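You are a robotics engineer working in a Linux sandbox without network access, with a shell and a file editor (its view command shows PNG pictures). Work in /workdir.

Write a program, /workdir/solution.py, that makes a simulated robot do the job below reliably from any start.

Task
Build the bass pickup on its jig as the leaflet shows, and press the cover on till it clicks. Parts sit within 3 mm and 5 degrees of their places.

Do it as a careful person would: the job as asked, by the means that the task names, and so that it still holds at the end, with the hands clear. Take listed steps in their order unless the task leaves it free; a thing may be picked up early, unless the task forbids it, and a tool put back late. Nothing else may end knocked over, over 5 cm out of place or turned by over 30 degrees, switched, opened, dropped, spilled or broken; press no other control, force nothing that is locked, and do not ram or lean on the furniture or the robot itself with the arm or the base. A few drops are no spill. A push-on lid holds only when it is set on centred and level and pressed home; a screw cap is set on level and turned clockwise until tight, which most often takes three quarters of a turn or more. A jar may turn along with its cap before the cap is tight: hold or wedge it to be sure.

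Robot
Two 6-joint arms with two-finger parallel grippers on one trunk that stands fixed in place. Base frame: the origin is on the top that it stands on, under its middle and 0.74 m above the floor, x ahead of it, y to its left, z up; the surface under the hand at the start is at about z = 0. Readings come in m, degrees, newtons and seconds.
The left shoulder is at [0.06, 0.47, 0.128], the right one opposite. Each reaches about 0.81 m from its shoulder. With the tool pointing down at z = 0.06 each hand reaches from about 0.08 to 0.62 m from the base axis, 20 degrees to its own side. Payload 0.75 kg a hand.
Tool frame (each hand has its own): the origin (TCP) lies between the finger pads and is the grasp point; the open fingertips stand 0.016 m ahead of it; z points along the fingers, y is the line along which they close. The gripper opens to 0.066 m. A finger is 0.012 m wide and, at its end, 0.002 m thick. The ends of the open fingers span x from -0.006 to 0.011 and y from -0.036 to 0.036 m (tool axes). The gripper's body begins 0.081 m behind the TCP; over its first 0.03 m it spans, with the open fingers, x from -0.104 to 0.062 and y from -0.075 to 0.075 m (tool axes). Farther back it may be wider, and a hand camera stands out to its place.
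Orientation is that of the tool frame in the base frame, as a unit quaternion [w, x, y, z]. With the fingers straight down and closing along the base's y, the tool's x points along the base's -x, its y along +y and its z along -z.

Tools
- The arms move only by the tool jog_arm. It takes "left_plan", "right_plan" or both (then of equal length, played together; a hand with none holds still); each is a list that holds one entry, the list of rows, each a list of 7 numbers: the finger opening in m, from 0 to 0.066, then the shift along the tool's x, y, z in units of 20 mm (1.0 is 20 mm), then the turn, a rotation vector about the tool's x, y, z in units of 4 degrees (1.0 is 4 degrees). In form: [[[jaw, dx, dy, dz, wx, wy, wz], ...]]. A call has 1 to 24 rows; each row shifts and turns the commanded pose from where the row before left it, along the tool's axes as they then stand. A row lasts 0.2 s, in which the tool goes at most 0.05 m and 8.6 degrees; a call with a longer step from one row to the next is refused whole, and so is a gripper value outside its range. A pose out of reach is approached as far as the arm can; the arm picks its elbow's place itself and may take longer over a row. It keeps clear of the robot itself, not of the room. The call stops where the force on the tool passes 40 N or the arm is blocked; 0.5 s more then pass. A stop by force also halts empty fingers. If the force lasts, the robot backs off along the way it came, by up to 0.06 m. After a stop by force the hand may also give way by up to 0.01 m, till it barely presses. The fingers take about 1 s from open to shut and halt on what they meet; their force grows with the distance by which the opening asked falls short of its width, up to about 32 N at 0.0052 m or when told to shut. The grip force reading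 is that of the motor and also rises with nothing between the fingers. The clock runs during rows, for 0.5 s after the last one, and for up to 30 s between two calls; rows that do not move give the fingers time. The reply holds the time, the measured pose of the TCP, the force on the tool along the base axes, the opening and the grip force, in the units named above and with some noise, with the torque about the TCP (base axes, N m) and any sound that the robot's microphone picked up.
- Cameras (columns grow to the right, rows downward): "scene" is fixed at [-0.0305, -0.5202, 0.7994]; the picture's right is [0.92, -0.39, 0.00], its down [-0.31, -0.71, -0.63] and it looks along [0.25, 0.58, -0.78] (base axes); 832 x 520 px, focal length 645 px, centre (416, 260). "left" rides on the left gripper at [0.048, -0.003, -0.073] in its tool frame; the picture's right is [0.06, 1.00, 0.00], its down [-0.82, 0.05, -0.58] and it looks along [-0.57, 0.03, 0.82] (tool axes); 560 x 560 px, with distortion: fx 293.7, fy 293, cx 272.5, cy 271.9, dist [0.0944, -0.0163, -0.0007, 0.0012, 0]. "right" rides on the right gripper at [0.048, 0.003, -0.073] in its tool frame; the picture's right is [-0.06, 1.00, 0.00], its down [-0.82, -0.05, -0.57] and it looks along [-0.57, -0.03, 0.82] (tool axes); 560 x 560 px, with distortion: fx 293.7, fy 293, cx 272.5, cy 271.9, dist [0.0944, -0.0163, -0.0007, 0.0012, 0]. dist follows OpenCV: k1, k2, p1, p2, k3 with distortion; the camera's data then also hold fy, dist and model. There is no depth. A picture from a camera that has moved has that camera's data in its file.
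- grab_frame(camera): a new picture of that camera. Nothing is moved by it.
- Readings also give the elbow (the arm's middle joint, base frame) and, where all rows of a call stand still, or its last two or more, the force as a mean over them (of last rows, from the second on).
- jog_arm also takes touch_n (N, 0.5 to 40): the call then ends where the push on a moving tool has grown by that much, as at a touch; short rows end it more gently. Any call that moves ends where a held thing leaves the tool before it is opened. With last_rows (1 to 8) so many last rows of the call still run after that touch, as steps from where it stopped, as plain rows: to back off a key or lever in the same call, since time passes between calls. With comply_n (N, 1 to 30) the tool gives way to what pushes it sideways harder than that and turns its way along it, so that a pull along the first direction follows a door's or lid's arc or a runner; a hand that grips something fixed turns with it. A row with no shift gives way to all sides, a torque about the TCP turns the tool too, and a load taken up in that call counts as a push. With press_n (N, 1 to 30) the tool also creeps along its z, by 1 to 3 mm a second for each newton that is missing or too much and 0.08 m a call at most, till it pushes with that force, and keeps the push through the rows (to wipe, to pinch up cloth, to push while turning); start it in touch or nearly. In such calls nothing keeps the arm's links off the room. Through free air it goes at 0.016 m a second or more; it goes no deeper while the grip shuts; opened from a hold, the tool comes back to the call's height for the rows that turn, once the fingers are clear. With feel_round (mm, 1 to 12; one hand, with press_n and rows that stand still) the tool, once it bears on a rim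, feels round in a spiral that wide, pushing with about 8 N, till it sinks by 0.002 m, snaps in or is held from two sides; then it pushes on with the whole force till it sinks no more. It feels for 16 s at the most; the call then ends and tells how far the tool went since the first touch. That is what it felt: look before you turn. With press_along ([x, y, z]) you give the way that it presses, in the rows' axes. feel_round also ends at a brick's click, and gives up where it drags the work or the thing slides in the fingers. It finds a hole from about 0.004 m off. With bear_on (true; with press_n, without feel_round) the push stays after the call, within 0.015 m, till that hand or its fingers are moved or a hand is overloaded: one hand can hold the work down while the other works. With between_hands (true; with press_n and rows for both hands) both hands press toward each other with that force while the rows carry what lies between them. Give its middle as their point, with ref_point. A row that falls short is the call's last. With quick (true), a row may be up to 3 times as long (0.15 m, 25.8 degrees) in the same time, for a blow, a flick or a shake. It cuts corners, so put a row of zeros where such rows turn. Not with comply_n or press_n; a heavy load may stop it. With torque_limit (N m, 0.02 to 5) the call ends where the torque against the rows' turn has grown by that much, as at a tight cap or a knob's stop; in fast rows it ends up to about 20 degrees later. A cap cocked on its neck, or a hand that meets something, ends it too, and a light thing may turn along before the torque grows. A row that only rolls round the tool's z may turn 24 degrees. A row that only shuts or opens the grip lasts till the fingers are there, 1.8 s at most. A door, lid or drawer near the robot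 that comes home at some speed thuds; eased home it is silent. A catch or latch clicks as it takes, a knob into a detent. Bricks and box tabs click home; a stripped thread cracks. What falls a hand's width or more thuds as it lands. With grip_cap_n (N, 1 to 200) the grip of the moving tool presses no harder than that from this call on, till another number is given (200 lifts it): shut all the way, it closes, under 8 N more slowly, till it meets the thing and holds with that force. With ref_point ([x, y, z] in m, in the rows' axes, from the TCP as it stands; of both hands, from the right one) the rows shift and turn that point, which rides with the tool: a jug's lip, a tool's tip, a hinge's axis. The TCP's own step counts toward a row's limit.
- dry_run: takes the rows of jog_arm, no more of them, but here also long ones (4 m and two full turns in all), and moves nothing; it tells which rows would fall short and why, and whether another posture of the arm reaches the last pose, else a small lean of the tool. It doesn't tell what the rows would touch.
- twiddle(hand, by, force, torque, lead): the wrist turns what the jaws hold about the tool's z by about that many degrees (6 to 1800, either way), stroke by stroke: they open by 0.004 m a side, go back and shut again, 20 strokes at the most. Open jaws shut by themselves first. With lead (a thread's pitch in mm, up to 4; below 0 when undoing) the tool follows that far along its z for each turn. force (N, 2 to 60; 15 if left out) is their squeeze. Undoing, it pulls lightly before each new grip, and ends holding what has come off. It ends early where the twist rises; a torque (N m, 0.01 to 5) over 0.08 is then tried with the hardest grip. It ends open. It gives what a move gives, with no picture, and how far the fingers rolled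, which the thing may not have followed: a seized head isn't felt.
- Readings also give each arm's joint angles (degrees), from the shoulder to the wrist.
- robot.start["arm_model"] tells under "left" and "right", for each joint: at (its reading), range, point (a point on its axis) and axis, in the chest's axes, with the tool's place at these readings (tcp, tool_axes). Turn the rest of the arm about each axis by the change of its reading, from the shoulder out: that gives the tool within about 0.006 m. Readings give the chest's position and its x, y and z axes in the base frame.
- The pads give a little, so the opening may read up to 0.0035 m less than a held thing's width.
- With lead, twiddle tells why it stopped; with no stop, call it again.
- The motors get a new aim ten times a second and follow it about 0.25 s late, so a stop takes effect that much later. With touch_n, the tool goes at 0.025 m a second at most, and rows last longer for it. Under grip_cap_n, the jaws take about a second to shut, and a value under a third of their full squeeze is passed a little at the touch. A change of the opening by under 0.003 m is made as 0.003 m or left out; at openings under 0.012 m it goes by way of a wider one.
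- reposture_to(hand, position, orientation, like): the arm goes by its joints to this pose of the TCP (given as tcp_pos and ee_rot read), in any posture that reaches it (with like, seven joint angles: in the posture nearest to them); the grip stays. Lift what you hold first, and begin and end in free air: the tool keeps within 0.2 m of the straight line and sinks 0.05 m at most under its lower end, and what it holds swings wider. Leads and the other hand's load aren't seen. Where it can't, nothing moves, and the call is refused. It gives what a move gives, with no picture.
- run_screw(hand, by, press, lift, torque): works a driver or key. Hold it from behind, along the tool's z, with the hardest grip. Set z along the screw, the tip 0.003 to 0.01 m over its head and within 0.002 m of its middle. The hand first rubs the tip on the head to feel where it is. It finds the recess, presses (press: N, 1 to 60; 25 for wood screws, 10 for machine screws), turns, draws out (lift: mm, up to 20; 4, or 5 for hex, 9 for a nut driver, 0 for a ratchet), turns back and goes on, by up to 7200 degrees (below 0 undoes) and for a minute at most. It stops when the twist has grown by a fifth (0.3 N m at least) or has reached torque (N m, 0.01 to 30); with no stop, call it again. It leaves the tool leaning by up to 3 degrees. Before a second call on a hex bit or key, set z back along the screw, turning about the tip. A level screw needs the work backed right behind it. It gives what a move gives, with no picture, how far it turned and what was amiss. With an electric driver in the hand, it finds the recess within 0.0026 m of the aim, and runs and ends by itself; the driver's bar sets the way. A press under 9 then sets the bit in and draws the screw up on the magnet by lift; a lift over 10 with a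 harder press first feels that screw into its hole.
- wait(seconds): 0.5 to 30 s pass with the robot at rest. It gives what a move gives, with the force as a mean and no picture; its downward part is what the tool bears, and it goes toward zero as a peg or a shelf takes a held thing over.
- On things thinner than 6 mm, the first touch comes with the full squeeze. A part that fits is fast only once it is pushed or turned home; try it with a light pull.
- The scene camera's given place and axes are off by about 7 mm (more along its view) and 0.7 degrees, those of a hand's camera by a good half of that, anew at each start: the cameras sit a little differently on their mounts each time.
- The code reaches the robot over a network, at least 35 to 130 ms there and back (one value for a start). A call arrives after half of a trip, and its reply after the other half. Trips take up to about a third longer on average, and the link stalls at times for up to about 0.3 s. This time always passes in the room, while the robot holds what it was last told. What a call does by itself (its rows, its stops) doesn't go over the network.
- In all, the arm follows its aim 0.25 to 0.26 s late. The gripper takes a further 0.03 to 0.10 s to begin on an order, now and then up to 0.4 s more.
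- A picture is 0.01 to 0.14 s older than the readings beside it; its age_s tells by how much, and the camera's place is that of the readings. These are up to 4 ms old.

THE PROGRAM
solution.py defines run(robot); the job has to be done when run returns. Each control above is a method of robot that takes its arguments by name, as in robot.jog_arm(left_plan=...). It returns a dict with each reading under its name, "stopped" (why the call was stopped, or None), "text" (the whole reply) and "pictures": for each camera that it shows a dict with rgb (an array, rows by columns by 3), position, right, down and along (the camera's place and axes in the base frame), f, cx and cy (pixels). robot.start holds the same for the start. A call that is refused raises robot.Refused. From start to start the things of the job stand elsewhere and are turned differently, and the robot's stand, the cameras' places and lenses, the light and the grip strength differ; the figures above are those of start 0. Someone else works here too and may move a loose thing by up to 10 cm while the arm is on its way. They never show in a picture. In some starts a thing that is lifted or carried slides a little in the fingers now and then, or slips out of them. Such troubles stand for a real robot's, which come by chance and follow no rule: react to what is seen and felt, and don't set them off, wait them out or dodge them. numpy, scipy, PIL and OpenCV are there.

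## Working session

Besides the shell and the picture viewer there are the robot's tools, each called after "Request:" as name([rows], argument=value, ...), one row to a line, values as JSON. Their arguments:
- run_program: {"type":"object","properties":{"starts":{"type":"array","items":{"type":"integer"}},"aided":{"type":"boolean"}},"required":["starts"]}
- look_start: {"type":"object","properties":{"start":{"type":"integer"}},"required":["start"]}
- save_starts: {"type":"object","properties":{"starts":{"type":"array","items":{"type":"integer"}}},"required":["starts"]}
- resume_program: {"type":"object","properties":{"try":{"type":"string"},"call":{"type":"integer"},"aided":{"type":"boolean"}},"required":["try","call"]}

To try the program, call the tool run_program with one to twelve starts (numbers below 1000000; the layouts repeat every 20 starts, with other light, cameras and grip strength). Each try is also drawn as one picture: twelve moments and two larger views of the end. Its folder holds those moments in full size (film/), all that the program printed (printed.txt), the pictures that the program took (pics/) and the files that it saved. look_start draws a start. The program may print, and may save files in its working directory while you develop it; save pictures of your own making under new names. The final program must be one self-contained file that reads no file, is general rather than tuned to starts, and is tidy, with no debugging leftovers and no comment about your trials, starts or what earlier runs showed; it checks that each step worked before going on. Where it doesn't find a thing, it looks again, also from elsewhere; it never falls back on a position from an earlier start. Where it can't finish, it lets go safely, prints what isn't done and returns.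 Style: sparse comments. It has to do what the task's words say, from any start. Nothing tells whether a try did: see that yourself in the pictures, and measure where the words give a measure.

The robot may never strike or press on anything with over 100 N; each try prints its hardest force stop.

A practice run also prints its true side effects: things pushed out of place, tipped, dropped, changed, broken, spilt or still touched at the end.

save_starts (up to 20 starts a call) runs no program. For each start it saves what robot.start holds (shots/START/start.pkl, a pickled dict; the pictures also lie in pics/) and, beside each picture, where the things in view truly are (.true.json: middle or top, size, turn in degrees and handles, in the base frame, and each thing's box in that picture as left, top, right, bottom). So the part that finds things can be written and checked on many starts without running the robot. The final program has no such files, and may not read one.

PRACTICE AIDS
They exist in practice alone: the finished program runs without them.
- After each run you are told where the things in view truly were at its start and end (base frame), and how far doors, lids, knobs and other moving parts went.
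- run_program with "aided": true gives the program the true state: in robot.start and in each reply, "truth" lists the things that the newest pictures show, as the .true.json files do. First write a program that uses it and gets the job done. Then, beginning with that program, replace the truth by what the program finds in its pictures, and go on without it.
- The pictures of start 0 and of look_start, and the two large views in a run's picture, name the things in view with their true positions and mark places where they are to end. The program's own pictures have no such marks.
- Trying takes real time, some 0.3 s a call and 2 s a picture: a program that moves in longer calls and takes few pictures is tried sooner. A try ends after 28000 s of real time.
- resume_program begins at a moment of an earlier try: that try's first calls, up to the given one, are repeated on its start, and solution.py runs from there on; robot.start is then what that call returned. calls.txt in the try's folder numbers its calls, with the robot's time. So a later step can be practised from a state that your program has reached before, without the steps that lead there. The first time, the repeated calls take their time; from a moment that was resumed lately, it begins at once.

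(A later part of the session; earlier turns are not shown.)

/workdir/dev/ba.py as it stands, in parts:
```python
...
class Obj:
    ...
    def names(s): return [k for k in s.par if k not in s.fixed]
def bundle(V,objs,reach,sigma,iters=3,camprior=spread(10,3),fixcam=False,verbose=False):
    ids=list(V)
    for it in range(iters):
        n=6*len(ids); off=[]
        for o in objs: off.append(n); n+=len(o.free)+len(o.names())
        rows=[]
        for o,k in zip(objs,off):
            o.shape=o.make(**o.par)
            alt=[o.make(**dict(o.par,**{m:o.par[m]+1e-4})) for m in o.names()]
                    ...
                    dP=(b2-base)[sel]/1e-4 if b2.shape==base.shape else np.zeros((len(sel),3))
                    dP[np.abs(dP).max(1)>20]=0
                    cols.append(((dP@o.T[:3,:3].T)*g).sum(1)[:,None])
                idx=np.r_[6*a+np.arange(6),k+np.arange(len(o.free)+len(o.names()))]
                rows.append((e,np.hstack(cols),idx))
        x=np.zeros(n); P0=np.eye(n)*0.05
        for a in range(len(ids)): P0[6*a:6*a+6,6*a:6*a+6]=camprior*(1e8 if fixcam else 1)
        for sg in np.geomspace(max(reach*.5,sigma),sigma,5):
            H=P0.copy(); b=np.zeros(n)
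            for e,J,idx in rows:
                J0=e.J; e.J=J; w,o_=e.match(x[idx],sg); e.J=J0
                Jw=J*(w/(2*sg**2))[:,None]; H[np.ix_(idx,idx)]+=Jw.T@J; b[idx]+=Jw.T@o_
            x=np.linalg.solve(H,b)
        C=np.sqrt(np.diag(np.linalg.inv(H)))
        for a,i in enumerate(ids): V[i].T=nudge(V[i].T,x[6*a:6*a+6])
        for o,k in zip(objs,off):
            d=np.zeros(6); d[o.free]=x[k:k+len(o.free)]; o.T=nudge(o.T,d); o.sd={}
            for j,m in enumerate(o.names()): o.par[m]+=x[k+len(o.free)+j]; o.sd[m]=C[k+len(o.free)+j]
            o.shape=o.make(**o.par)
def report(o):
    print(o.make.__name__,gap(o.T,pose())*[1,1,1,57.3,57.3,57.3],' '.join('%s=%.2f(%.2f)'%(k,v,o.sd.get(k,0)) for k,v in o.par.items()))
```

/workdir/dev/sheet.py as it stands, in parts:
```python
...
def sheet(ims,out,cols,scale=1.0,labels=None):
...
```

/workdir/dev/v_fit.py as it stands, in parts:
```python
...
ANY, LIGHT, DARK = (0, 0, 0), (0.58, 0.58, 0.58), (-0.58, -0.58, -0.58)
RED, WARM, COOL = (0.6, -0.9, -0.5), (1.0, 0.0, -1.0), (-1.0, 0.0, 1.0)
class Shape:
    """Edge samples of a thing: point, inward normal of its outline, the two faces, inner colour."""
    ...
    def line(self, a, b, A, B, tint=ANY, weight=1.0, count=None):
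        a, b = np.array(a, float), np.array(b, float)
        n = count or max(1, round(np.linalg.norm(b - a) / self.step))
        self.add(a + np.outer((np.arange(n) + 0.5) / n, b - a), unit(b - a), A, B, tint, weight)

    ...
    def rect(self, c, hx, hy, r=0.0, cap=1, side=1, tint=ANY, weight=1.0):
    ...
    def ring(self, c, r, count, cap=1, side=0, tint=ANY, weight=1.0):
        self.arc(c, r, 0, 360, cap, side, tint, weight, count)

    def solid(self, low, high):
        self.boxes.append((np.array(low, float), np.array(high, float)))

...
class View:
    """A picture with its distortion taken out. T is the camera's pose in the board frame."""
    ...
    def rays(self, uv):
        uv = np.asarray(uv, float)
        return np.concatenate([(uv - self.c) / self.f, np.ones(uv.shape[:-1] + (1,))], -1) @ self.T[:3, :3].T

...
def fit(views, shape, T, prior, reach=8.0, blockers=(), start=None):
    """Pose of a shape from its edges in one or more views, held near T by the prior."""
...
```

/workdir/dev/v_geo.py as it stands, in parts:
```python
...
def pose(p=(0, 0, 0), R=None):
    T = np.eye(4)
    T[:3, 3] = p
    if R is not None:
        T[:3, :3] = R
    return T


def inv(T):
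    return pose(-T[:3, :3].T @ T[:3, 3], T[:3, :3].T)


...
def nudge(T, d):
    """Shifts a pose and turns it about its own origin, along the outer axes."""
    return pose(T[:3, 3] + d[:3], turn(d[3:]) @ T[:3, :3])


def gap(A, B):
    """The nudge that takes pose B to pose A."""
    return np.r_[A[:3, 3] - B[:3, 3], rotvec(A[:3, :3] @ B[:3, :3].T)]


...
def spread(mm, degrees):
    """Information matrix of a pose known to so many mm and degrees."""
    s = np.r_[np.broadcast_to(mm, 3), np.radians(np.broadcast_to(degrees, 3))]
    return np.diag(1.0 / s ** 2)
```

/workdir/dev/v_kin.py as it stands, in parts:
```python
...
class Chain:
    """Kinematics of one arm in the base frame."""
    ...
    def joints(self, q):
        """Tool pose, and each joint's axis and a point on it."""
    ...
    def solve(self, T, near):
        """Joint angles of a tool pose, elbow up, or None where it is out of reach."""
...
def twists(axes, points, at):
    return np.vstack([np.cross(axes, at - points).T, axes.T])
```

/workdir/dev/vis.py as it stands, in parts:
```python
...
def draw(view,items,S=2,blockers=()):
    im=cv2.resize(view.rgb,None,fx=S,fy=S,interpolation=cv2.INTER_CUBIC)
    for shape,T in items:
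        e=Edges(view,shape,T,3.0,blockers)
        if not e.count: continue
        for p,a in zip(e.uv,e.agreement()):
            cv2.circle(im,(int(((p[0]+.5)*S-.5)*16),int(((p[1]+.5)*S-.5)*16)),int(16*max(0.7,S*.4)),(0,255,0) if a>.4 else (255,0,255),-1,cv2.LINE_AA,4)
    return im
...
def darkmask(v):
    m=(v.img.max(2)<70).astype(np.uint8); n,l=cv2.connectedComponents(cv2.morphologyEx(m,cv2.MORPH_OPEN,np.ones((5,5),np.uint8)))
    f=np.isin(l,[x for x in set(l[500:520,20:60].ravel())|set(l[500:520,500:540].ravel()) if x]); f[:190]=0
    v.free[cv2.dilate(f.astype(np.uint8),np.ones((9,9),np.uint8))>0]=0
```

```bash
cd /workdir/dev; cat > v_cal.py <<'E'
from v_kin import *


class Calibration:
    """Where a hand's camera truly is for given joint readings, learnt from views of the board.

    The unknowns are the base's shift, each joint's zero and give under load, and the camera's mount.
    """

    def __init__(self, chain, mount, shift):
        self.chain, self.mount, self.seen = chain, mount, []
        self.first = np.r_[shift, np.zeros(18)]
        sigma = np.r_[30, 30, 2, np.radians([4, 2, 2, 2, 2, 2, 0.01, 2, 3, 5, 5, 0.01]), 3, 3, 3, np.radians([0.5] * 3)]
        self.prior = np.diag(1 / sigma ** 2)
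        self.x, self.cov = self.first.copy(), np.diag(sigma ** 2)

    def model(self, q):
        """The camera's pose and how it moves with each unknown."""
        x, load = self.x, self.chain.load(q)
        T, axes, points = self.chain.joints(q + x[3:9] + x[9:15] * load)
        cam = T @ nudge(self.mount, x[15:])
        J = twists(axes, points, cam[:3, 3])
        return nudge(cam, np.r_[x[:3], 0, 0, 0]), np.hstack([np.eye(6)[:, :3], J, J * load, np.kron(np.eye(2), T[:3, :3])])

    def learn(self, q, cam, info):
        self.seen.append((q, cam, np.linalg.inv(info + spread(300, 60))))
        for _ in range(2):
            H, b = self.prior.copy(), self.prior @ (self.first - self.x)
            for q, cam, cov in self.seen:
                T, J = self.model(q)
                W = np.linalg.inv(cov + self.play(J))
                r = gap(cam, T)
                W = W / max(1.0, r @ W @ r / 12)
                H += J.T @ W @ J
                b += J.T @ W @ r
            self.x += np.linalg.solve(H, b)
        self.cov = np.linalg.inv(H)

    def play(self, J):
        return J[:, 3:9] @ J[:, 3:9].T * np.radians(0.08) ** 2 + np.linalg.inv(spread(0.2, 0.05))

    def camera(self, q):
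        T, J = self.model(q)
        return T, J @ self.cov @ J.T + self.play(J)
E
cat > shp.py <<'E'
from v_fit import *
def board(x=25,hx=115,hy=280,zo=12,ix=111,iy=276,zi=13):
    B=Shape(5.0)
    B.rect((x,0,zo),hx,hy,tint=WARM); B.rect((x,0,zi),ix,iy,side=0,tint=COOL)
    return B
def jig(hx=45,hy=75,z=30,s0=-43,s1=-34,sy=71):
    B=Shape(3.0)
    B.rect((0,0,z),hx,hy); B.solid((-hx,-hy,13),(hx,hy,z))
    B.rect(((s0+s1)/2,0,z),(s1-s0)/2,sy,side=0,tint=RED)
    return B
def rack(x=-25,y=-190,hx=38,hy=71,z=21,r=3,px=22,py=36,hr=5.3):
    B=Shape(4.0)
    B.rect((x,y,z),hx,hy,r); B.solid((x-hx,y-hy,13),(x+hx,y+hy,z))
    for i in (-1,1):
        for j in (-1.5,-.5,.5,1.5): B.ring((x+i*px,y+j*py,z),hr,10,tint=DARK)
    return B
E
cat > g4.py <<'E'
from ba import *
from v_cal import *
from shp import *
E,start=load()
def qm(q): return Rotation.from_quat([q[1],q[2],q[3],q[0]]).as_matrix()
B=Shape(); 
for s in (board(),jig(),rack()): B.rows+=s.rows; B.boxes+=s.boxes
B.data=np.vstack(B.rows)
V={};Q={}
for side,order in (('left',[29,28,27,26,30,31,32,7,8,9,18,19,20,24,25,21,22,23,16,17,10,11,12,13,14,15]),('right',[48,47,46,45,49,50,51,52,53,54,43,44,40,41,42])):
    K=Chain(start,side); T0=pose(np.array(start[side+'_tcp_pos'])*1000,qm(start[side+'_ee_rot']))
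    mount=inv(K.tool)@View(start['pictures'][side]).read
    C=Calibration(K,mount,np.array([-251,-5,0.]))
    for i in order:
        v=View(E[i]['pic']); darkmask(v); q=K.solve(v.read@inv(mount),np.radians(E[i]['r'][side+'_joint angles'])[K.moving]); Q[i]=q
        T,cov=C.camera(q); v.T=T
        # board pose relative to believed frame; prior moved from the camera to the origin
        A=np.eye(6); c=T[:3,3]; A[:3,3:]=np.array([[0,-c[2],c[1]],[c[2],0,-c[0]],[-c[1],c[0],0]])
        P=np.linalg.inv(A@cov@A.T)
        best=None
        rng=np.random.default_rng(0)
        for k in range(40 if len(C.seen)<1 else 6 if len(C.seen)<12 else 1):
            st=nudge(pose(),np.linalg.cholesky(A@cov@A.T)@rng.normal(size=6)*(k>0)*(.5 if len(C.seen)<1 else 1))
            f=fit(v,B,pose(),P,25 if len(C.seen)<2 else 8,start=st)
            if best is None or f.score*f.count>best.score*best.count: best=f
        f=best; v.T=inv(f.T)@T; V[i]=v
        print(i,round(f.score,2),f.count,gap(v.T,T)*[1,1,1,57,57,57])
        C.learn(q,v.T,A.T@f.info@A)
    print(C.x[:3],np.degrees(C.x[3:15]),C.x[15:18],np.degrees(C.x[18:]))
pickle.dump({i:(V[i].T,Q[i]) for i in V},open('poses.pkl','wb'))
E
python g4.py
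```

```text
29 0.73 682 [-4.03 -8.54 -3.77 -0.86 -1.29 -1.9 ]
28 0.71 562 [ 0.52 -0.03 -0.14  0.   -0.07 -0.02]
27 0.76 471 [ 0.03  0.41 -0.28 -0.14 -0.17 -0.02]
26 0.74 549 [-0.02  0.35 -0.74 -0.09 -0.08 -0.  ]
30 0.67 218 [ 4.94  2.25 -0.38 -0.66 -0.44 -0.12]
31 0.67 699 [ 1.56  0.64 -0.38 -0.17  0.14  0.09]
32 0.66 647 [ 0.53  0.04 -0.48 -0.06  0.17  0.09]
7 0.63 814 [-3.27 -1.66  0.63 -0.13 -0.04  0.12]
8 0.63 796 [-1.2  -0.35  0.01 -0.08 -0.01  0.11]
9 0.63 750 [-0.54 -0.5  -0.54 -0.08 -0.03  0.12]
18 0.65 767 [ 1.59  0.88 -0.11 -0.05  0.02  0.05]
19 0.64 753 [ 1.28  0.97  0.01 -0.04  0.    0.04]
20 0.72 82 [ 1.37  0.1   0.5   0.03 -0.16 -0.02]
24 0.59 490 [ 1.42  0.01 -1.4  -0.17  0.11 -0.07]
25 0.44 78 [ 1.56  0.25  0.37  0.02 -0.08  0.01]
21 0.31 48 [ 1.29  0.24  0.63 -0.03 -0.16 -0.03]
22 0.46 73 [ 0.56  0.28 -0.36  0.05 -0.02 -0.  ]
23 0.61 446 [ 0.91 -0.54 -1.36 -0.2  -0.06 -0.17]
16 0.83 90 [ 0.54 -0.55  0.24 -0.11 -0.09 -0.05]
17 0.51 163 [ 0.35 -0.49  0.19 -0.02 -0.08 -0.11]
10 0.53 285 [-0.44 -0.59 -1.26  0.1  -0.11 -0.17]
11 0.6 211 [-0.05 -0.81 -0.44 -0.08  0.05 -0.02]
12 0.69 134 [-0.02 -0.2  -0.13 -0.04  0.02 -0.04]
13 0.56 125 [ 0.22  0.27 -0.55 -0.02  0.09  0.16]
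14 0.71 133 [-0.79 -0.12 -0.29 -0.03  0.02 -0.13]
15 0.66 721 [-0.79 -1.56 -1.07 -0.17 -0.12  0.21]
[-252.53   -8.15   -0.1 ] [ 0.55 -0.83  1.45 -1.34 -1.66 -1.17  0.    0.66 -2.41 -2.   -5.87 -0.  ] [-2.62 -2.07  3.47] [ 0.33 -0.29  0.13]
48 0.76 517 [-3.49  2.26  2.06  1.06  0.72 -5.3 ]
47 0.74 394 [-2.62  0.24 -0.17 -0.01 -0.27  0.04]
46 0.7 343 [-1.42 -0.58 -0.3  -0.02 -0.24  0.18]
45 0.71 402 [ 0.59 -0.87 -0.23  0.04 -0.04  0.07]
49 0.66 314 [-0.44 -0.43 -0.47  0.03  0.1  -0.02]
50 0.66 283 [-0.11 -2.12 -0.57  0.28  0.36 -0.02]
51 0.69 142 [ 2.91 -0.51 -0.02  0.8  -0.02 -0.14]
52 0.67 792 [-1.94  3.24  1.36  0.08 -0.1   0.14]
53 0.73 350 [ 0.96 -0.7  -0.24  0.06  0.18 -0.03]
54 0.74 592 [ 0.52 -1.06  0.65  0.29 -0.01  0.02]
43 0.51 531 [ 0.93 -0.77 -0.87 -0.11  0.28 -0.08]
44 0.6 85 [ 0.92 -1.09  0.   -0.15 -0.01 -0.16]
40 0.5 87 [ 0.09 -0.72 -0.54 -0.13  0.06  0.03]
41 0.53 90 [ 0.01 -0.38 -0.47 -0.07  0.06  0.02]
42 0.7 86 [ 0.23 -0.25 -0.33 -0.03  0.04 -0.08]
[-250.74   -5.38    0.74] [ 0.08 -0.5   0.88  0.88 -1.06  4.98  0.   -0.15 -0.79  0.39  0.39 -0.  ] [-0.96 -1.67  0.92] [-0.22  0.17  0.35]
```

```bash
cd /workdir/dev; cat >> shp.py <<'E'
def plate(hx=22.5,hy=44,z=7,ly=35.5,wx=21.3,zw=6.5,ex=6.5,ey=56,er=4,ez=1.5,py=50,hr=2.6,zf=1.5,qx=11,qy=38,qz=13,qr=1.4,gx=7.3,gy=20,gz=4,ghx=.6,ghy=2):
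    B=Shape(1.5); B.solid((-hx,-hy,0),(hx,hy,zf))
    for s in(-1,1):
        B.rect((0,s*(hy+ly)/2,z),hx,(hy-ly)/2); B.solid((-hx,min(s*ly,s*hy),0),(hx,max(s*ly,s*hy),z))
        B.line((s*hx,-ly,zw),(s*hx,ly,zw),UP,UP,count=30); B.line((s*wx,-ly,zw),(s*wx,ly,zw),UP,UP,count=30)
        B.solid((min(s*wx,s*hx),-ly,0),(max(s*wx,s*hx),ly,zw))
        B.line((s*hx,-hy,0),(s*hx,hy,0),(s,0,0),(s,0,0),count=30)
        B.ring((0,s*py,ez),hr,12)
        B.line((er-ex,s*ey,ez),(ex-er,s*ey,ez),UP,UP,count=4)
        for t in(-1,1):
            B.line((t*ex,s*hy,ez),(t*ex,s*(ey-er),ez),UP,UP,count=6)
            B.arc((t*(ex-er),s*(ey-er),ez),er,np.degrees(np.arctan2(s,t))-45,90,1,0,ANY,count=4)
            B.rods.append((np.array([t*qx,s*qy,z+.5]),qr,qz-z-1.5,4))
            B.ring((t*qx,s*qy,qz-.6),qr,8)
            for u in(-1,1):
                B.line((t*gx+u*ghx,s*gy-ghy,gz),(t*gx+u*ghx,s*gy+ghy,gz),UP,UP,count=4)
                B.line((t*gx-ghx,s*gy+u*ghy,gz),(t*gx+ghx,s*gy+u*ghy,gz),UP,UP,count=2)
    return B
def magnet(hx=5.5,hy=34,z=5):
    B=Shape(1.5); B.rect((0,0,z),hx,hy); B.solid((-hx,-hy,0),(hx,hy,z)); return B
def coil(hx=11,hy=42,r=8,z=12,p=19,hr=5.3,ey=38,er=1.7,zb=1.2,rb=8):
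    B=Shape(1.5); B.rect((0,0,z),hx,hy,r,tint=LIGHT); B.solid((2-hx,4-hy,0),(hx-2,hy-4,z))
    for j in (-1.5,-.5,.5,1.5): B.ring((0,j*p,z),hr,20,tint=DARK)
    for j in (-1,1): B.ring((0,j*ey,z),er,10,tint=DARK)
    return B
def cover(hx=25.5,hy=46.5,r=4,z=19,p=19,px=11,hr=5.5):
    B=Shape(2); B.rect((0,0,z),hx,hy,r); B.rect((0,0,0),hx,hy,r,cap=-1,tint=DARK); B.solid((1-hx,1-hy,0),(hx-1,hy-1,z))
    for j in (-1.5,-.5,.5,1.5):
        for i in(-1,1): B.ring((i*px,j*p,z),hr,16)
    return B
def pole(r=5,z=20,rt=4.4,zs=19):
    B=Shape(); B.ring((0,0,z),rt,20); B.rods.append((np.array([0,0,2.]),r,zs-3,8)); return B
def pins(y=50,r=1.8,z=38):
    B=Shape()
    for s in(-1,1): B.ring((0,s*y,z-.5),r,10); B.rods.append((np.array([0,s*y,30.5]),r,z-32,5))
    return B
E
cat > g5.py <<'E'
from ba import *
from shp import *
import inspect
E,start=load(); P=pickle.load(open('poses.pkl','rb')); V={}
for i in P: v=View(E[i]['pic']); darkmask(v); v.T=P[i][0]; V[i]=v
def O(f,T,free=(),fixed=(),views=None): return Obj(f,{k:float(p.default) for k,p in inspect.signature(f).parameters.items()},T,free,fixed,views)
def at(x,y,z,yaw): return pose((x-251,y-5,z),rot('z',yaw+90))
objs=[O(board,pose(),(),('hx','hy','zi')),O(jig,pose(),(),('hx','hy')),O(rack,pose())]
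bundle(V,objs,4,.7,3)
for o in objs: report(o)
more=[O(plate,at(206,210,21,-90),(0,1,5),views=range(7,20)),O(magnet,at(281,210,21,-90),(0,1,5),views=range(7,21)),O(coil,at(378,72,13,77),(0,1,5),views=range(21,26)),O(cover,at(345,-233,13,-2),(0,1,5),views=[40,41,42,43,44,53,54]),O(pole,at(268,121,13,-90),(0,1),views=[7,8,10,18,19,31,32]),O(pins,pose(),views=list(range(26,33))+list(range(45,52)))]
for o in more: o.fixed0=o.fixed; o.fixed=list(o.par)
bundle(V,more,6,1,2,fixcam=True)
for o in more: o.fixed=o.fixed0
objs+=more
bundle(V,objs,5,.8,2); bundle(V,objs,3,.6,4)
for o in objs: report(o)
pickle.dump(({i:V[i].T for i in V},[(o.make.__name__,o.par,o.T) for o in objs]),open('ba.pkl','wb'))
it=[(o.shape,o.T) for o in objs]
sheet([draw(V[13],it,3)[:700,300:1600],draw(V[12],it,3)[:700,300:1600]],'a.png',1)
E
time python g5.py
```

```text
board [0. 0. 0. 0. 0. 0.] x=25.07(0.05) hx=115.00(0.00) hy=280.00(0.00) zo=12.94(0.05) ix=110.49(0.03) iy=275.65(0.06) zi=13.00(0.00)
jig [0. 0. 0. 0. 0. 0.] hx=45.00(0.00) hy=75.00(0.00) z=30.45(0.06) s0=-42.53(0.03) s1=-33.24(0.03) sy=71.33(0.10)
rack [0. 0. 0. 0. 0. 0.] x=-25.06(0.04) y=-189.66(0.07) hx=38.30(0.03) hy=71.28(0.06) z=20.23(0.06) r=5.45(0.31) px=22.14(0.04) py=36.08(0.04) hr=5.20(0.03)
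board [0. 0. 0. 0. 0. 0.] x=25.18(0.04) hx=115.00(0.00) hy=280.00(0.00) zo=13.02(0.04) ix=110.56(0.03) iy=275.76(0.05) zi=13.00(0.00)
jig [0. 0. 0. 0. 0. 0.] hx=45.00(0.00) hy=75.00(0.00) z=30.62(0.05) s0=-42.50(0.02) s1=-33.23(0.02) sy=71.40(0.09)
rack [0. 0. 0. 0. 0. 0.] x=-25.03(0.03) y=-189.62(0.06) hx=38.26(0.03) hy=71.31(0.05) z=20.40(0.05) r=5.43(0.27) px=22.13(0.03) py=36.08(0.04) hr=5.21(0.02)
plate [-45.15 206.35  21.     0.     0.     0.01] hx=22.64(0.02) hy=43.68(0.05) z=5.91(0.11) ly=35.58(0.04) wx=20.73(0.02) zw=6.58(0.09) ex=6.07(0.03) ey=56.34(0.09) er=4.76(0.20) ez=1.50(0.13) py=51.35(0.07) hr=2.25(0.03) zf=1.50(4.47) qx=11.57(0.03) qy=38.17(0.05) qz=12.69(0.13) qr=1.14(0.02) gx=6.94(0.02) gy=19.31(0.04) gz=2.60(0.10) ghx=0.00(0.02) ghy=2.02(0.03)
magnet [ 31.06 206.34  21.     0.     0.     0.  ] hx=5.53(0.02) hy=34.23(0.05) z=4.25(0.10)
coil [127.53  68.33  13.     0.     0.   166.55] hx=10.68(0.04) hy=41.26(0.11) r=7.46(0.15) z=14.07(0.22) p=18.64(0.05) hr=4.88(0.02) ey=37.33(0.11) er=1.48(0.04) zb=1.20(4.47) rb=8.00(4.47)
cover [  94.82 -238.76   13.      0.      0.     87.64] hx=25.53(0.03) hy=46.51(0.05) r=4.52(0.19) z=19.30(0.10) p=19.02(0.03) px=11.56(0.02) hr=5.61(0.02)
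pole [ 17.58 116.98  13.     0.     0.     0.  ] r=4.71(0.05) z=20.24(0.13) rt=3.90(0.04) zs=19.00(4.47)
pins [0. 0. 0. 0. 0. 0.] y=51.41(0.05) r=1.84(0.02) z=38.54(0.11)
real	0m10.287s
user	0m11.470s
sys	0m0.353s
```

View /workdir/dev/a.png

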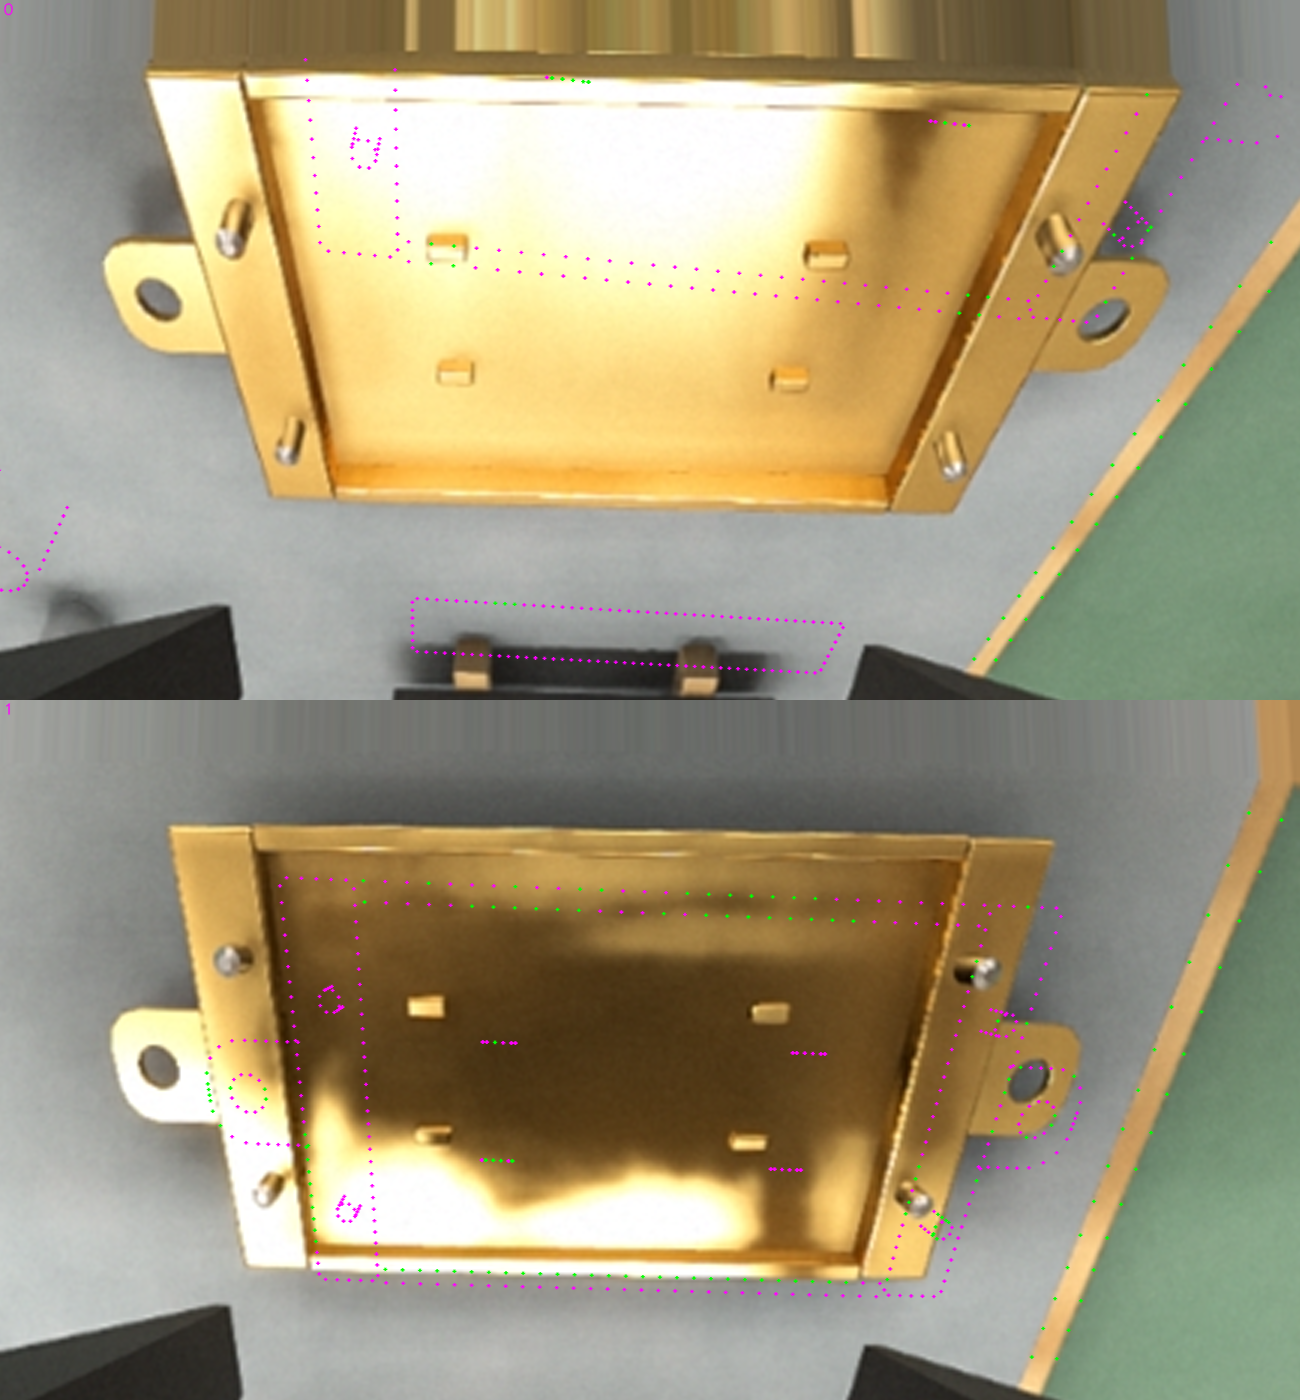

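```bash
cd /workdir/dev; python - <<'E'
s=open('ba.py').read()
s=s.replace("H=P0.copy(); b=np.zeros(n)","H=P0.copy(); b=np.zeros(n)\n            if not fixcam:\n                for a,i in enumerate(ids): b[6*a:6*a+6]=camprior@gap(V[i].T0,V[i].T)").replace("camprior=spread(10,3)","camprior=spread(.7,.15)")
open('ba.py','w').write(s)
s=open('g5.py').read()
s=s.replace("v.T=P[i][0];","v.T=v.T0=P[i][0];").replace("draw(V[13],it,3)[:700,300:1600],draw(V[12],it,3)[:700,300:1600]","draw(V[13],it,3)[:600,300:1600],draw(V[22],it,3)[100:750,400:1700]")
open('g5.py','w').write(s)
E
python g5.py | tail -9
```

```text
board [0. 0. 0. 0. 0. 0.] x=25.23(0.03) hx=115.00(0.00) hy=280.00(0.00) zo=12.95(0.04) ix=110.55(0.03) iy=275.88(0.04) zi=13.00(0.00)
jig [0. 0. 0. 0. 0. 0.] hx=45.00(0.00) hy=75.00(0.00) z=30.59(0.04) s0=-42.49(0.02) s1=-33.23(0.02) sy=71.37(0.09)
rack [0. 0. 0. 0. 0. 0.] x=-24.98(0.03) y=-189.62(0.05) hx=38.25(0.02) hy=71.29(0.05) z=20.42(0.05) r=5.45(0.27) px=22.12(0.03) py=36.07(0.04) hr=5.21(0.02)
plate [-45.14 206.01  21.     0.     0.    -0.03] hx=22.58(0.02) hy=43.53(0.04) z=6.03(0.10) ly=35.46(0.04) wx=20.67(0.02) zw=6.39(0.08) ex=6.02(0.03) ey=56.24(0.07) er=4.44(0.17) ez=1.37(0.10) py=51.28(0.06) hr=2.28(0.03) zf=1.50(4.47) qx=11.56(0.02) qy=38.16(0.04) qz=12.34(0.10) qr=1.20(0.01) gx=6.83(0.02) gy=19.28(0.03) gz=2.49(0.09) ghx=0.00(0.02) ghy=1.99(0.03)
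magnet [ 30.79 205.97  21.     0.     0.    -0.11] hx=5.51(0.01) hy=34.21(0.04) z=4.18(0.08)
coil [127.7   67.42  13.     0.     0.   166.5 ] hx=10.88(0.03) hy=41.87(0.09) r=7.59(0.13) z=12.58(0.13) p=18.92(0.04) hr=4.96(0.02) ey=37.88(0.08) er=1.51(0.04) zb=1.20(4.47) rb=8.00(4.47)
cover [  94.78 -238.69   13.      0.      0.     87.59] hx=25.52(0.03) hy=46.51(0.05) r=4.46(0.18) z=19.23(0.09) p=19.09(0.03) px=11.56(0.02) hr=5.62(0.01)
pole [ 17.44 116.9   13.     0.     0.     0.  ] r=4.68(0.05) z=20.22(0.13) rt=3.90(0.04) zs=19.00(4.47)
pins [0. 0. 0. 0. 0. 0.] y=51.40(0.05) r=1.85(0.02) z=38.49(0.10)
```

View /workdir/dev/a.png

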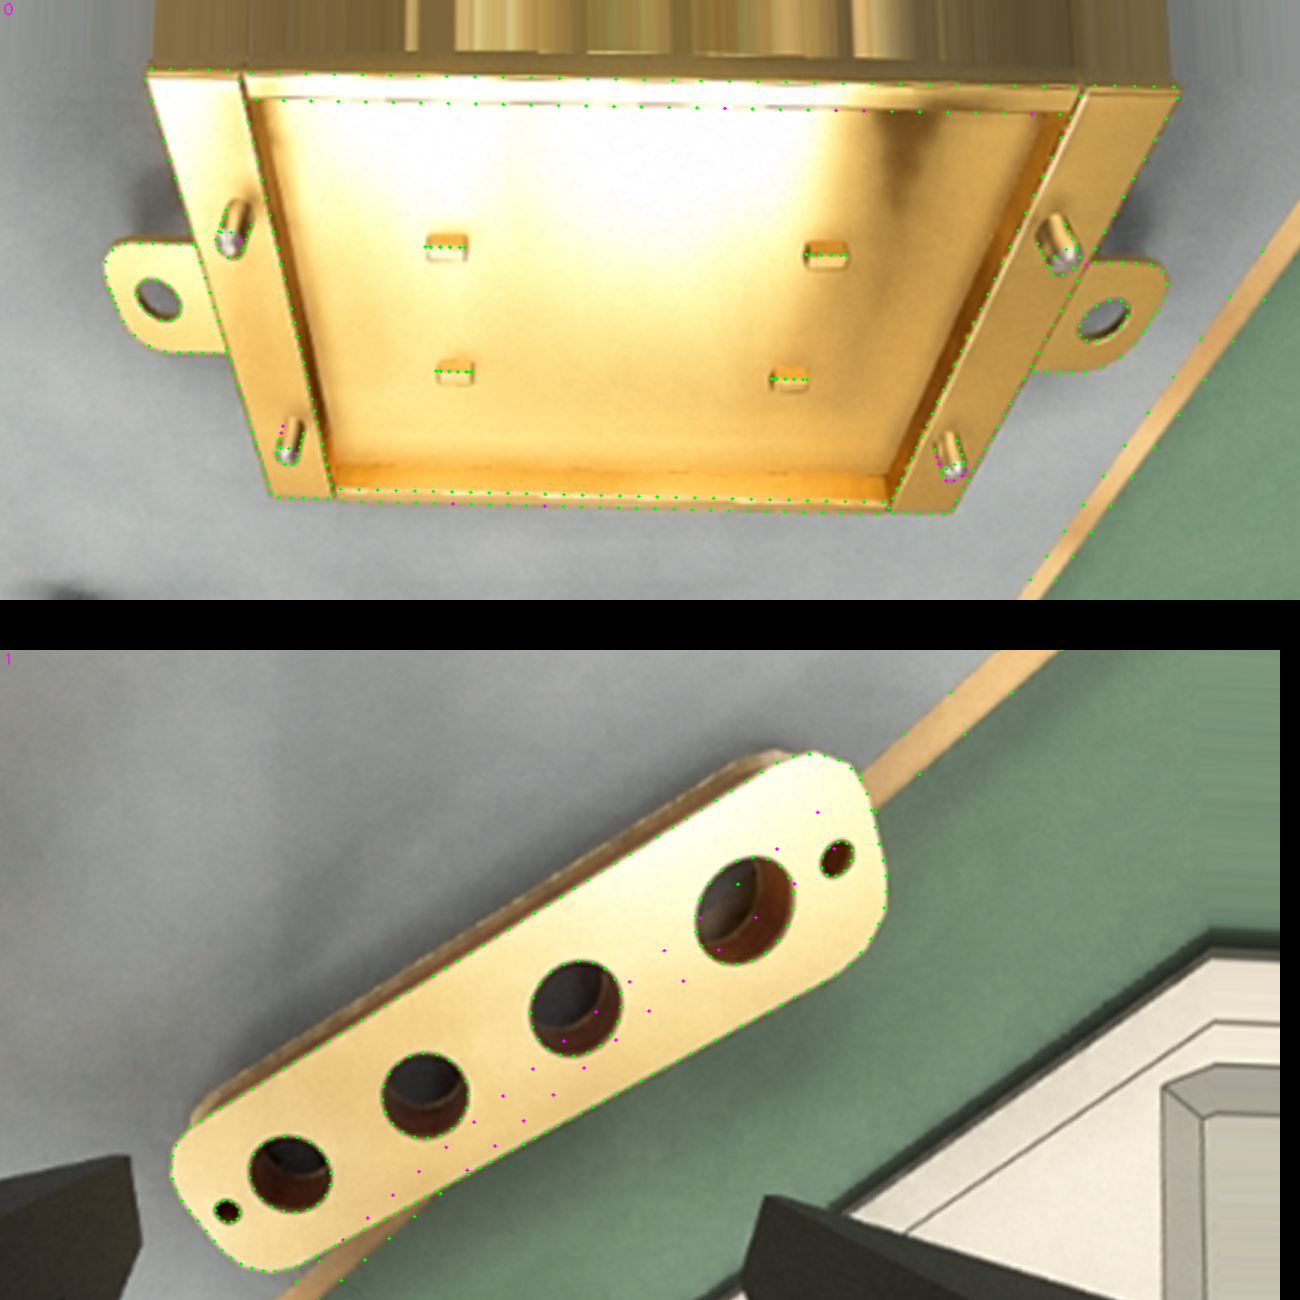

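```bash
cd /workdir/dev
python - <<'E'
from ba import *
E,start=load()
g=lambda im:(255*(im/255.)**.5).astype(np.uint8)
sheet([g(View(E[i]['pic']).rgb)[130:] for i in (0,2,4,6,33,37)],'a.png',2,1.35,labels=[0,2,4,6,33,37])
print([E[i]['r'][E[i]['side']+'_grip_width'] for i in list(range(7))+list(range(33,40))])
E
```

```text
[0.066, 0.052, 0.04, 0.03, 0.02, 0.01, 0.0, 0.066, 0.052, 0.04, 0.03, 0.02, 0.01, 0.0]
```

View /workdir/dev/a.png

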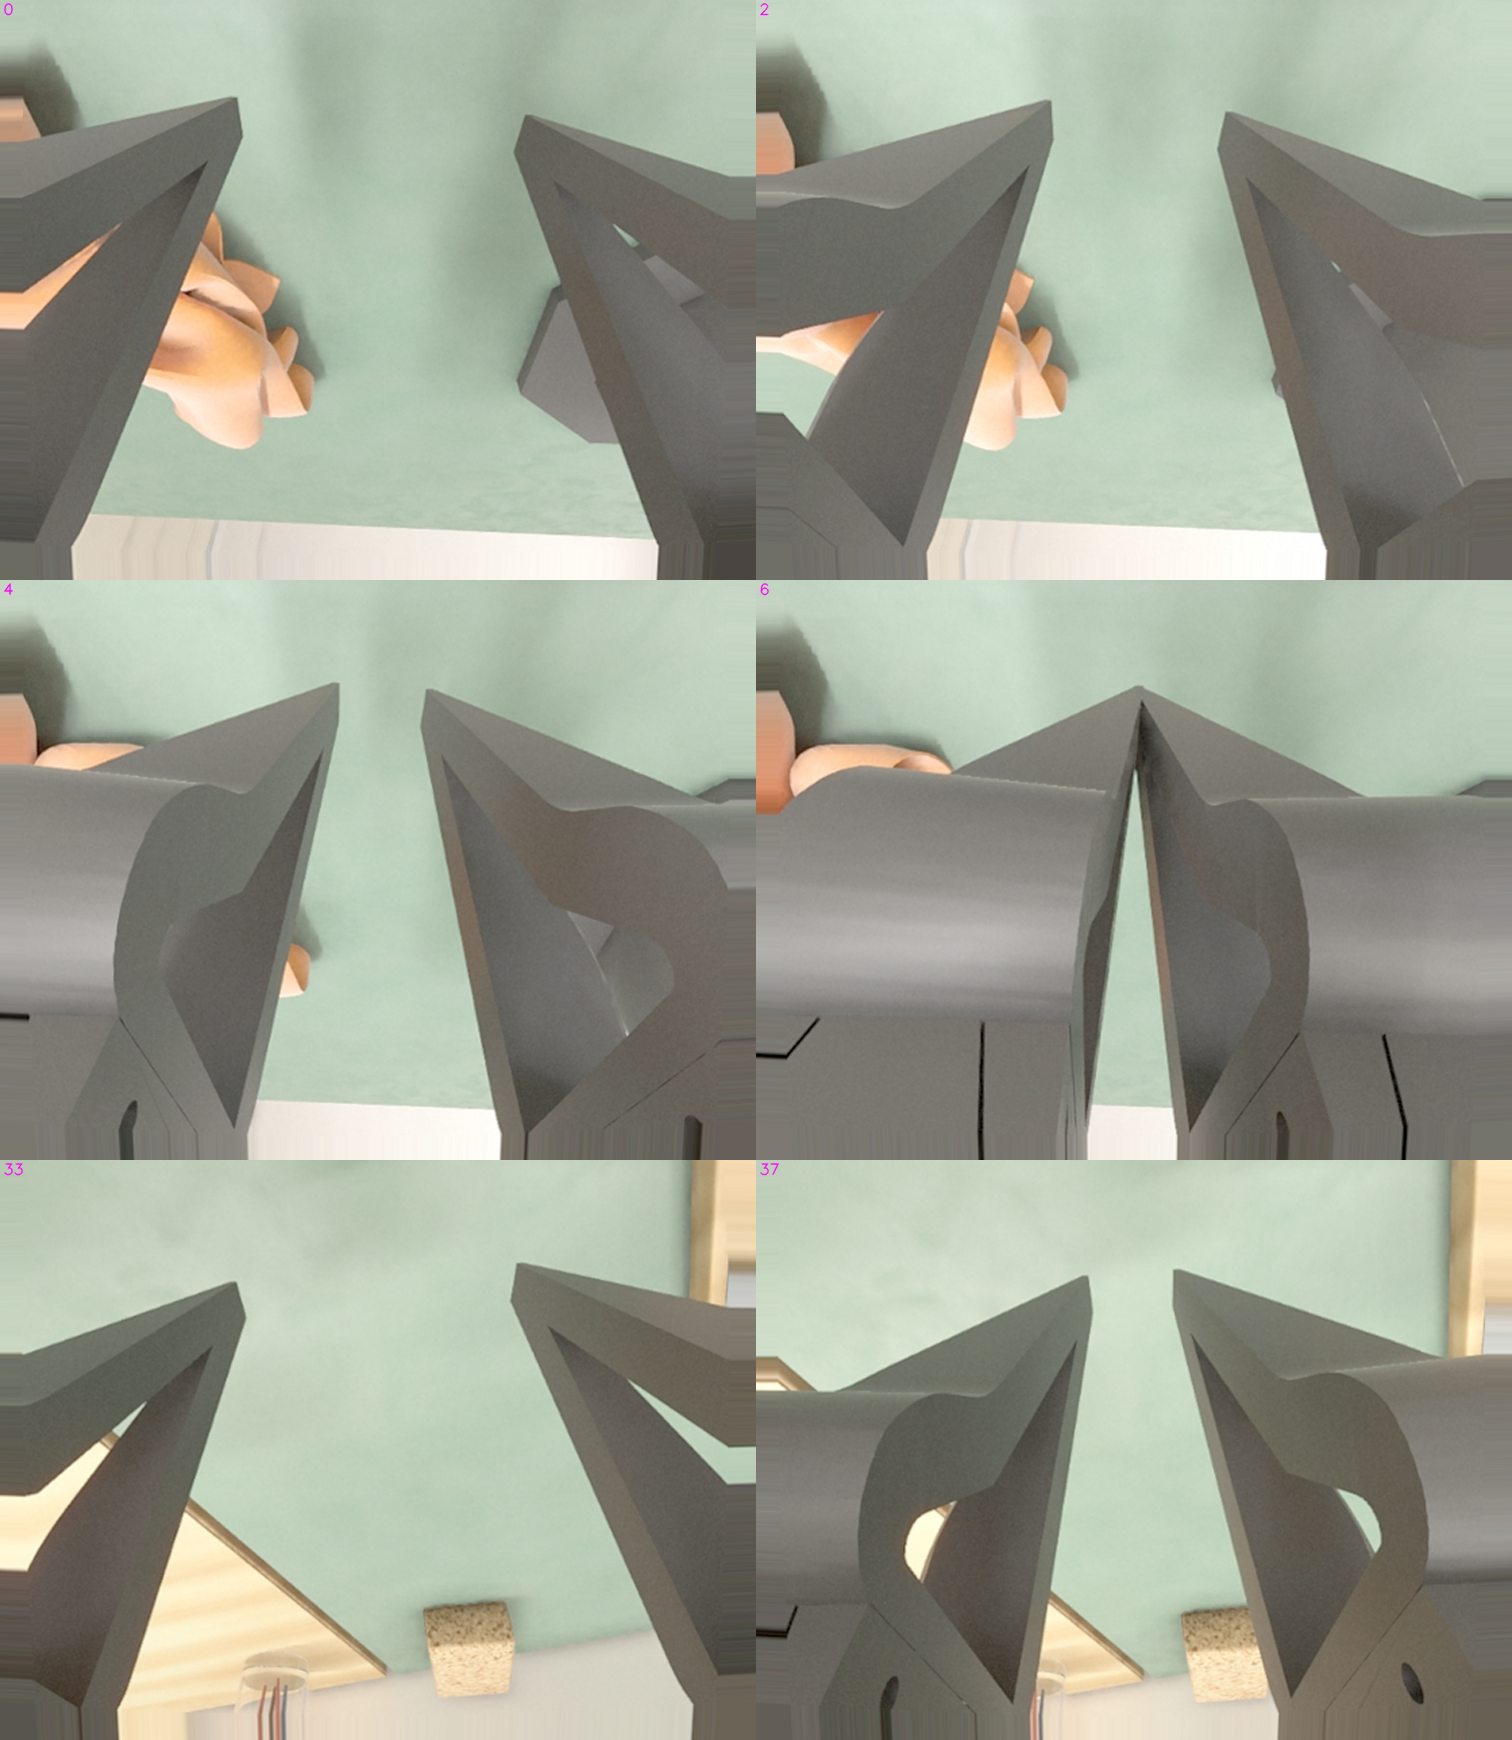

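```bash
cd /workdir/dev; cat > g6.py <<'E'
from ba import *
from v_kin import *
E,start=load()
def qm(q): return Rotation.from_quat([q[1],q[2],q[3],q[0]]).as_matrix()
def mk(pic,st,side):
    v=View(pic); v.T=v.T0=inv(Chain(st,side).tool)@View(st['pictures'][side]).read; return v
v=mk(E[0]['pic'],start,'left')
def tri(a,b,w=66):
    r=v.rays(np.array([a,b])/1.35+[0,130]); c=v.T[:3,3]
    t=np.linalg.lstsq(np.c_[-r[0],r[1]],[0,w,0],rcond=None)[0]; return c+r[0]*t[0],c+r[1]*t[1]
print(tri((237,97),(526,115)),tri((243,133),(514,152)),tri((207,161),(553,180)))
v=mk(E[4]['pic'],start,'left')
print(tri((339,103),(426,109),20),tri((339,140),(421,147),20),tri((324,166),(441,174),20),tri((235,548),(526,552),20),tri((247,214),(565,230),20))
v=mk(E[2]['pic'],start,'left')
print(tri((295,100),(469,111),40),tri((297,140),(461,150),40),tri((273,164),(490,176),40),tri((147,546),(611,548),40),tri((140,208),(655,234),40))
for s in range(0,20,4):
    st=pickle.load(open('../shots/%d/start.pkl'%s,'rb'))
    for side in('left','right'): print(gap(mk(st['pictures'][side],st,side).T,pose()),st['pictures'][side]['f'],st['pictures'][side]['dist'],st[side+'_grip_width'])
E
python g6.py
```

```text
(array([ 13.71, -30.57,  12.14]), array([13.39, 35.43, 12.  ])) (array([  4.4 , -30.52,  12.82]), array([ 3.45, 35.46, 12.31])) (array([  9.52, -31.02,  -8.91]), array([ 9.32, 34.97, -9.04]))
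(array([13.46, -7.68, 12.64]), array([13.24, 12.31, 12.55])) (array([ 4.03, -7.51, 12.57]), array([ 3.48, 12.47, 12.27])) (array([ 13.84,  -8.52, -15.53]), array([ 13.56,  11.47, -15.71])) (array([ 13.74, -10.02, -64.89]), array([ 13.76,   9.98, -64.81])) (array([ 33.71,  -9.7 , -53.71]), array([ 33.66,  10.3 , -53.75]))
(array([ 13.53, -17.69,  12.75]), array([13.3 , 22.31, 12.65])) (array([  3.47, -17.63,  12.48]), array([ 3.21, 22.37, 12.34])) (array([ 10.92, -18.21, -11.03]), array([ 10.79,  21.79, -11.12])) (array([  4.87, -19.05, -62.86]), array([  4.97,  20.94, -62.43])) (array([ 30.07, -19.28, -49.13]), array([ 29.97,  20.72, -49.21]))
[ 49.36  -3.14 -72.91  -0.49  -0.46   1.46] 293.7 [ 0.09 -0.02 -0.    0.    0.  ] 0.066
[ 47.48   2.8  -72.78  -0.47  -0.5    1.57] 293.7 [ 0.09 -0.02 -0.    0.    0.  ] 0.066
[ 48.19  -4.37 -72.72  -0.49  -0.46   1.46] 293.7 [ 0.09 -0.02 -0.    0.    0.  ] 0.066
[ 47.54   2.96 -72.84  -0.47  -0.5    1.57] 293.7 [ 0.09 -0.02 -0.    0.    0.  ] 0.066
[ 46.54  -3.59 -72.68  -0.49  -0.46   1.46] 293.7 [ 0.09 -0.02 -0.    0.    0.  ] 0.066
[ 47.2    3.16 -72.84  -0.47  -0.5    1.57] 293.7 [ 0.09 -0.02 -0.    0.    0.  ] 0.066
[ 48.08  -0.65 -72.6   -0.49  -0.46   1.46] 293.7 [ 0.09 -0.02 -0.    0.    0.  ] 0.066
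[ 47.68   2.78 -72.52  -0.47  -0.5    1.58] 293.7 [ 0.09 -0.02 -0.    0.    0.  ] 0.066
[ 47.03  -1.94 -72.95  -0.49  -0.46   1.46] 293.7 [ 0.09 -0.02 -0.    0.    0.  ] 0.066
[ 47.73   2.96 -72.64  -0.47  -0.5    1.57] 293.7 [ 0.09 -0.02 -0.    0.    0.  ] 0.066
```

```bash
cd /workdir/dev; cat > g7.py <<'E'
from ba import *
from v_kin import *
E,start=load()
def qm(q): return Rotation.from_quat([q[1],q[2],q[3],q[0]]).as_matrix()
for side in('left','right'):
  A=[];b=[]
  for i,e in enumerate(E):
    if e['side']!=side: continue
    r=e['r']; T=pose(np.array(r[side+'_tcp_pos'])*1000,qm(r[side+'_ee_rot'])); c=View(e['pic']).read
    if side=='left' and i%2: print(i,T[:3,3],round(np.degrees(np.arctan2(T[1,1],T[0,1]))),gap(inv(T)@c,pose())*[1,1,1,57,57,57])
    A.append(np.c_[T[:3,:3],np.eye(3)]); b.append(c[:3,3]-T[:3,3])
  A=np.vstack(A);b=np.hstack(b); x=np.linalg.lstsq(A,b,rcond=None)[0]; print(x,(A@x-b).std())
E
python g7.py
```

```text
1 [249.3 322.2  69.2] 179 [ 48.08  -0.98 -72.91 -27.83 -26.24  83.25]
3 [248.6 323.   67.7] 180 [ 48.07  -1.09 -72.82 -27.81 -26.34  83.22]
5 [248.5 323.   67.4] 179 [ 47.77  -1.12 -72.95 -27.88 -26.22  83.2 ]
7 [206.9 212.3  75.5] 0 [ 47.66  -4.7  -72.76 -28.06 -26.28  83.25]
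9 [207.6 160.9  69.3] 0 [ 47.63  -4.63 -72.8  -27.98 -26.32  83.21]
11 [213.7 210.2  68.6] 89 [ 49.26  -3.15 -72.82 -27.85 -26.47  83.23]
13 [224.7 211.3  73.2] 90 [ 49.43  -3.25 -73.46 -27.93 -26.44  83.19]
15 [202.3 171.1  73.6] 0 [ 47.62  -4.74 -72.6  -28.09 -26.34  83.16]
17 [294.1 196.9  61.5] 45 [ 48.92  -4.44 -72.56 -28.05 -26.36  83.21]
19 [277.9 211.8  60. ] 0 [ 47.4   -4.63 -72.61 -27.98 -26.34  83.25]
21 [373.6  70.5  57.8] 90 [ 49.73  -2.97 -72.34 -27.96 -26.41  83.18]
23 [373.8  52.8  59.3] -10 [ 46.93  -4.59 -73.   -27.95 -26.25  83.13]
25 [388.4  73.5  63.1] 90 [ 49.39  -3.28 -73.74 -27.96 -26.39  83.09]
27 [251.5 -23.3  71.8] 0 [ 47.54  -4.76 -72.74 -28.03 -26.25  83.18]
29 [249.1   3.4 146.5] 0 [ 47.45  -4.4  -72.85 -28.   -26.43  83.18]
31 [266.7 120.8  62.9] 0 [ 47.33  -4.46 -72.87 -27.99 -26.31  83.34]
[ 47.73  -2.87 -72.95  -1.78  -0.3   -0.14] 0.1421331396441456
[ 47.8    2.82 -73.16   0.16  -0.17  -0.38] 0.15068963343690828
```

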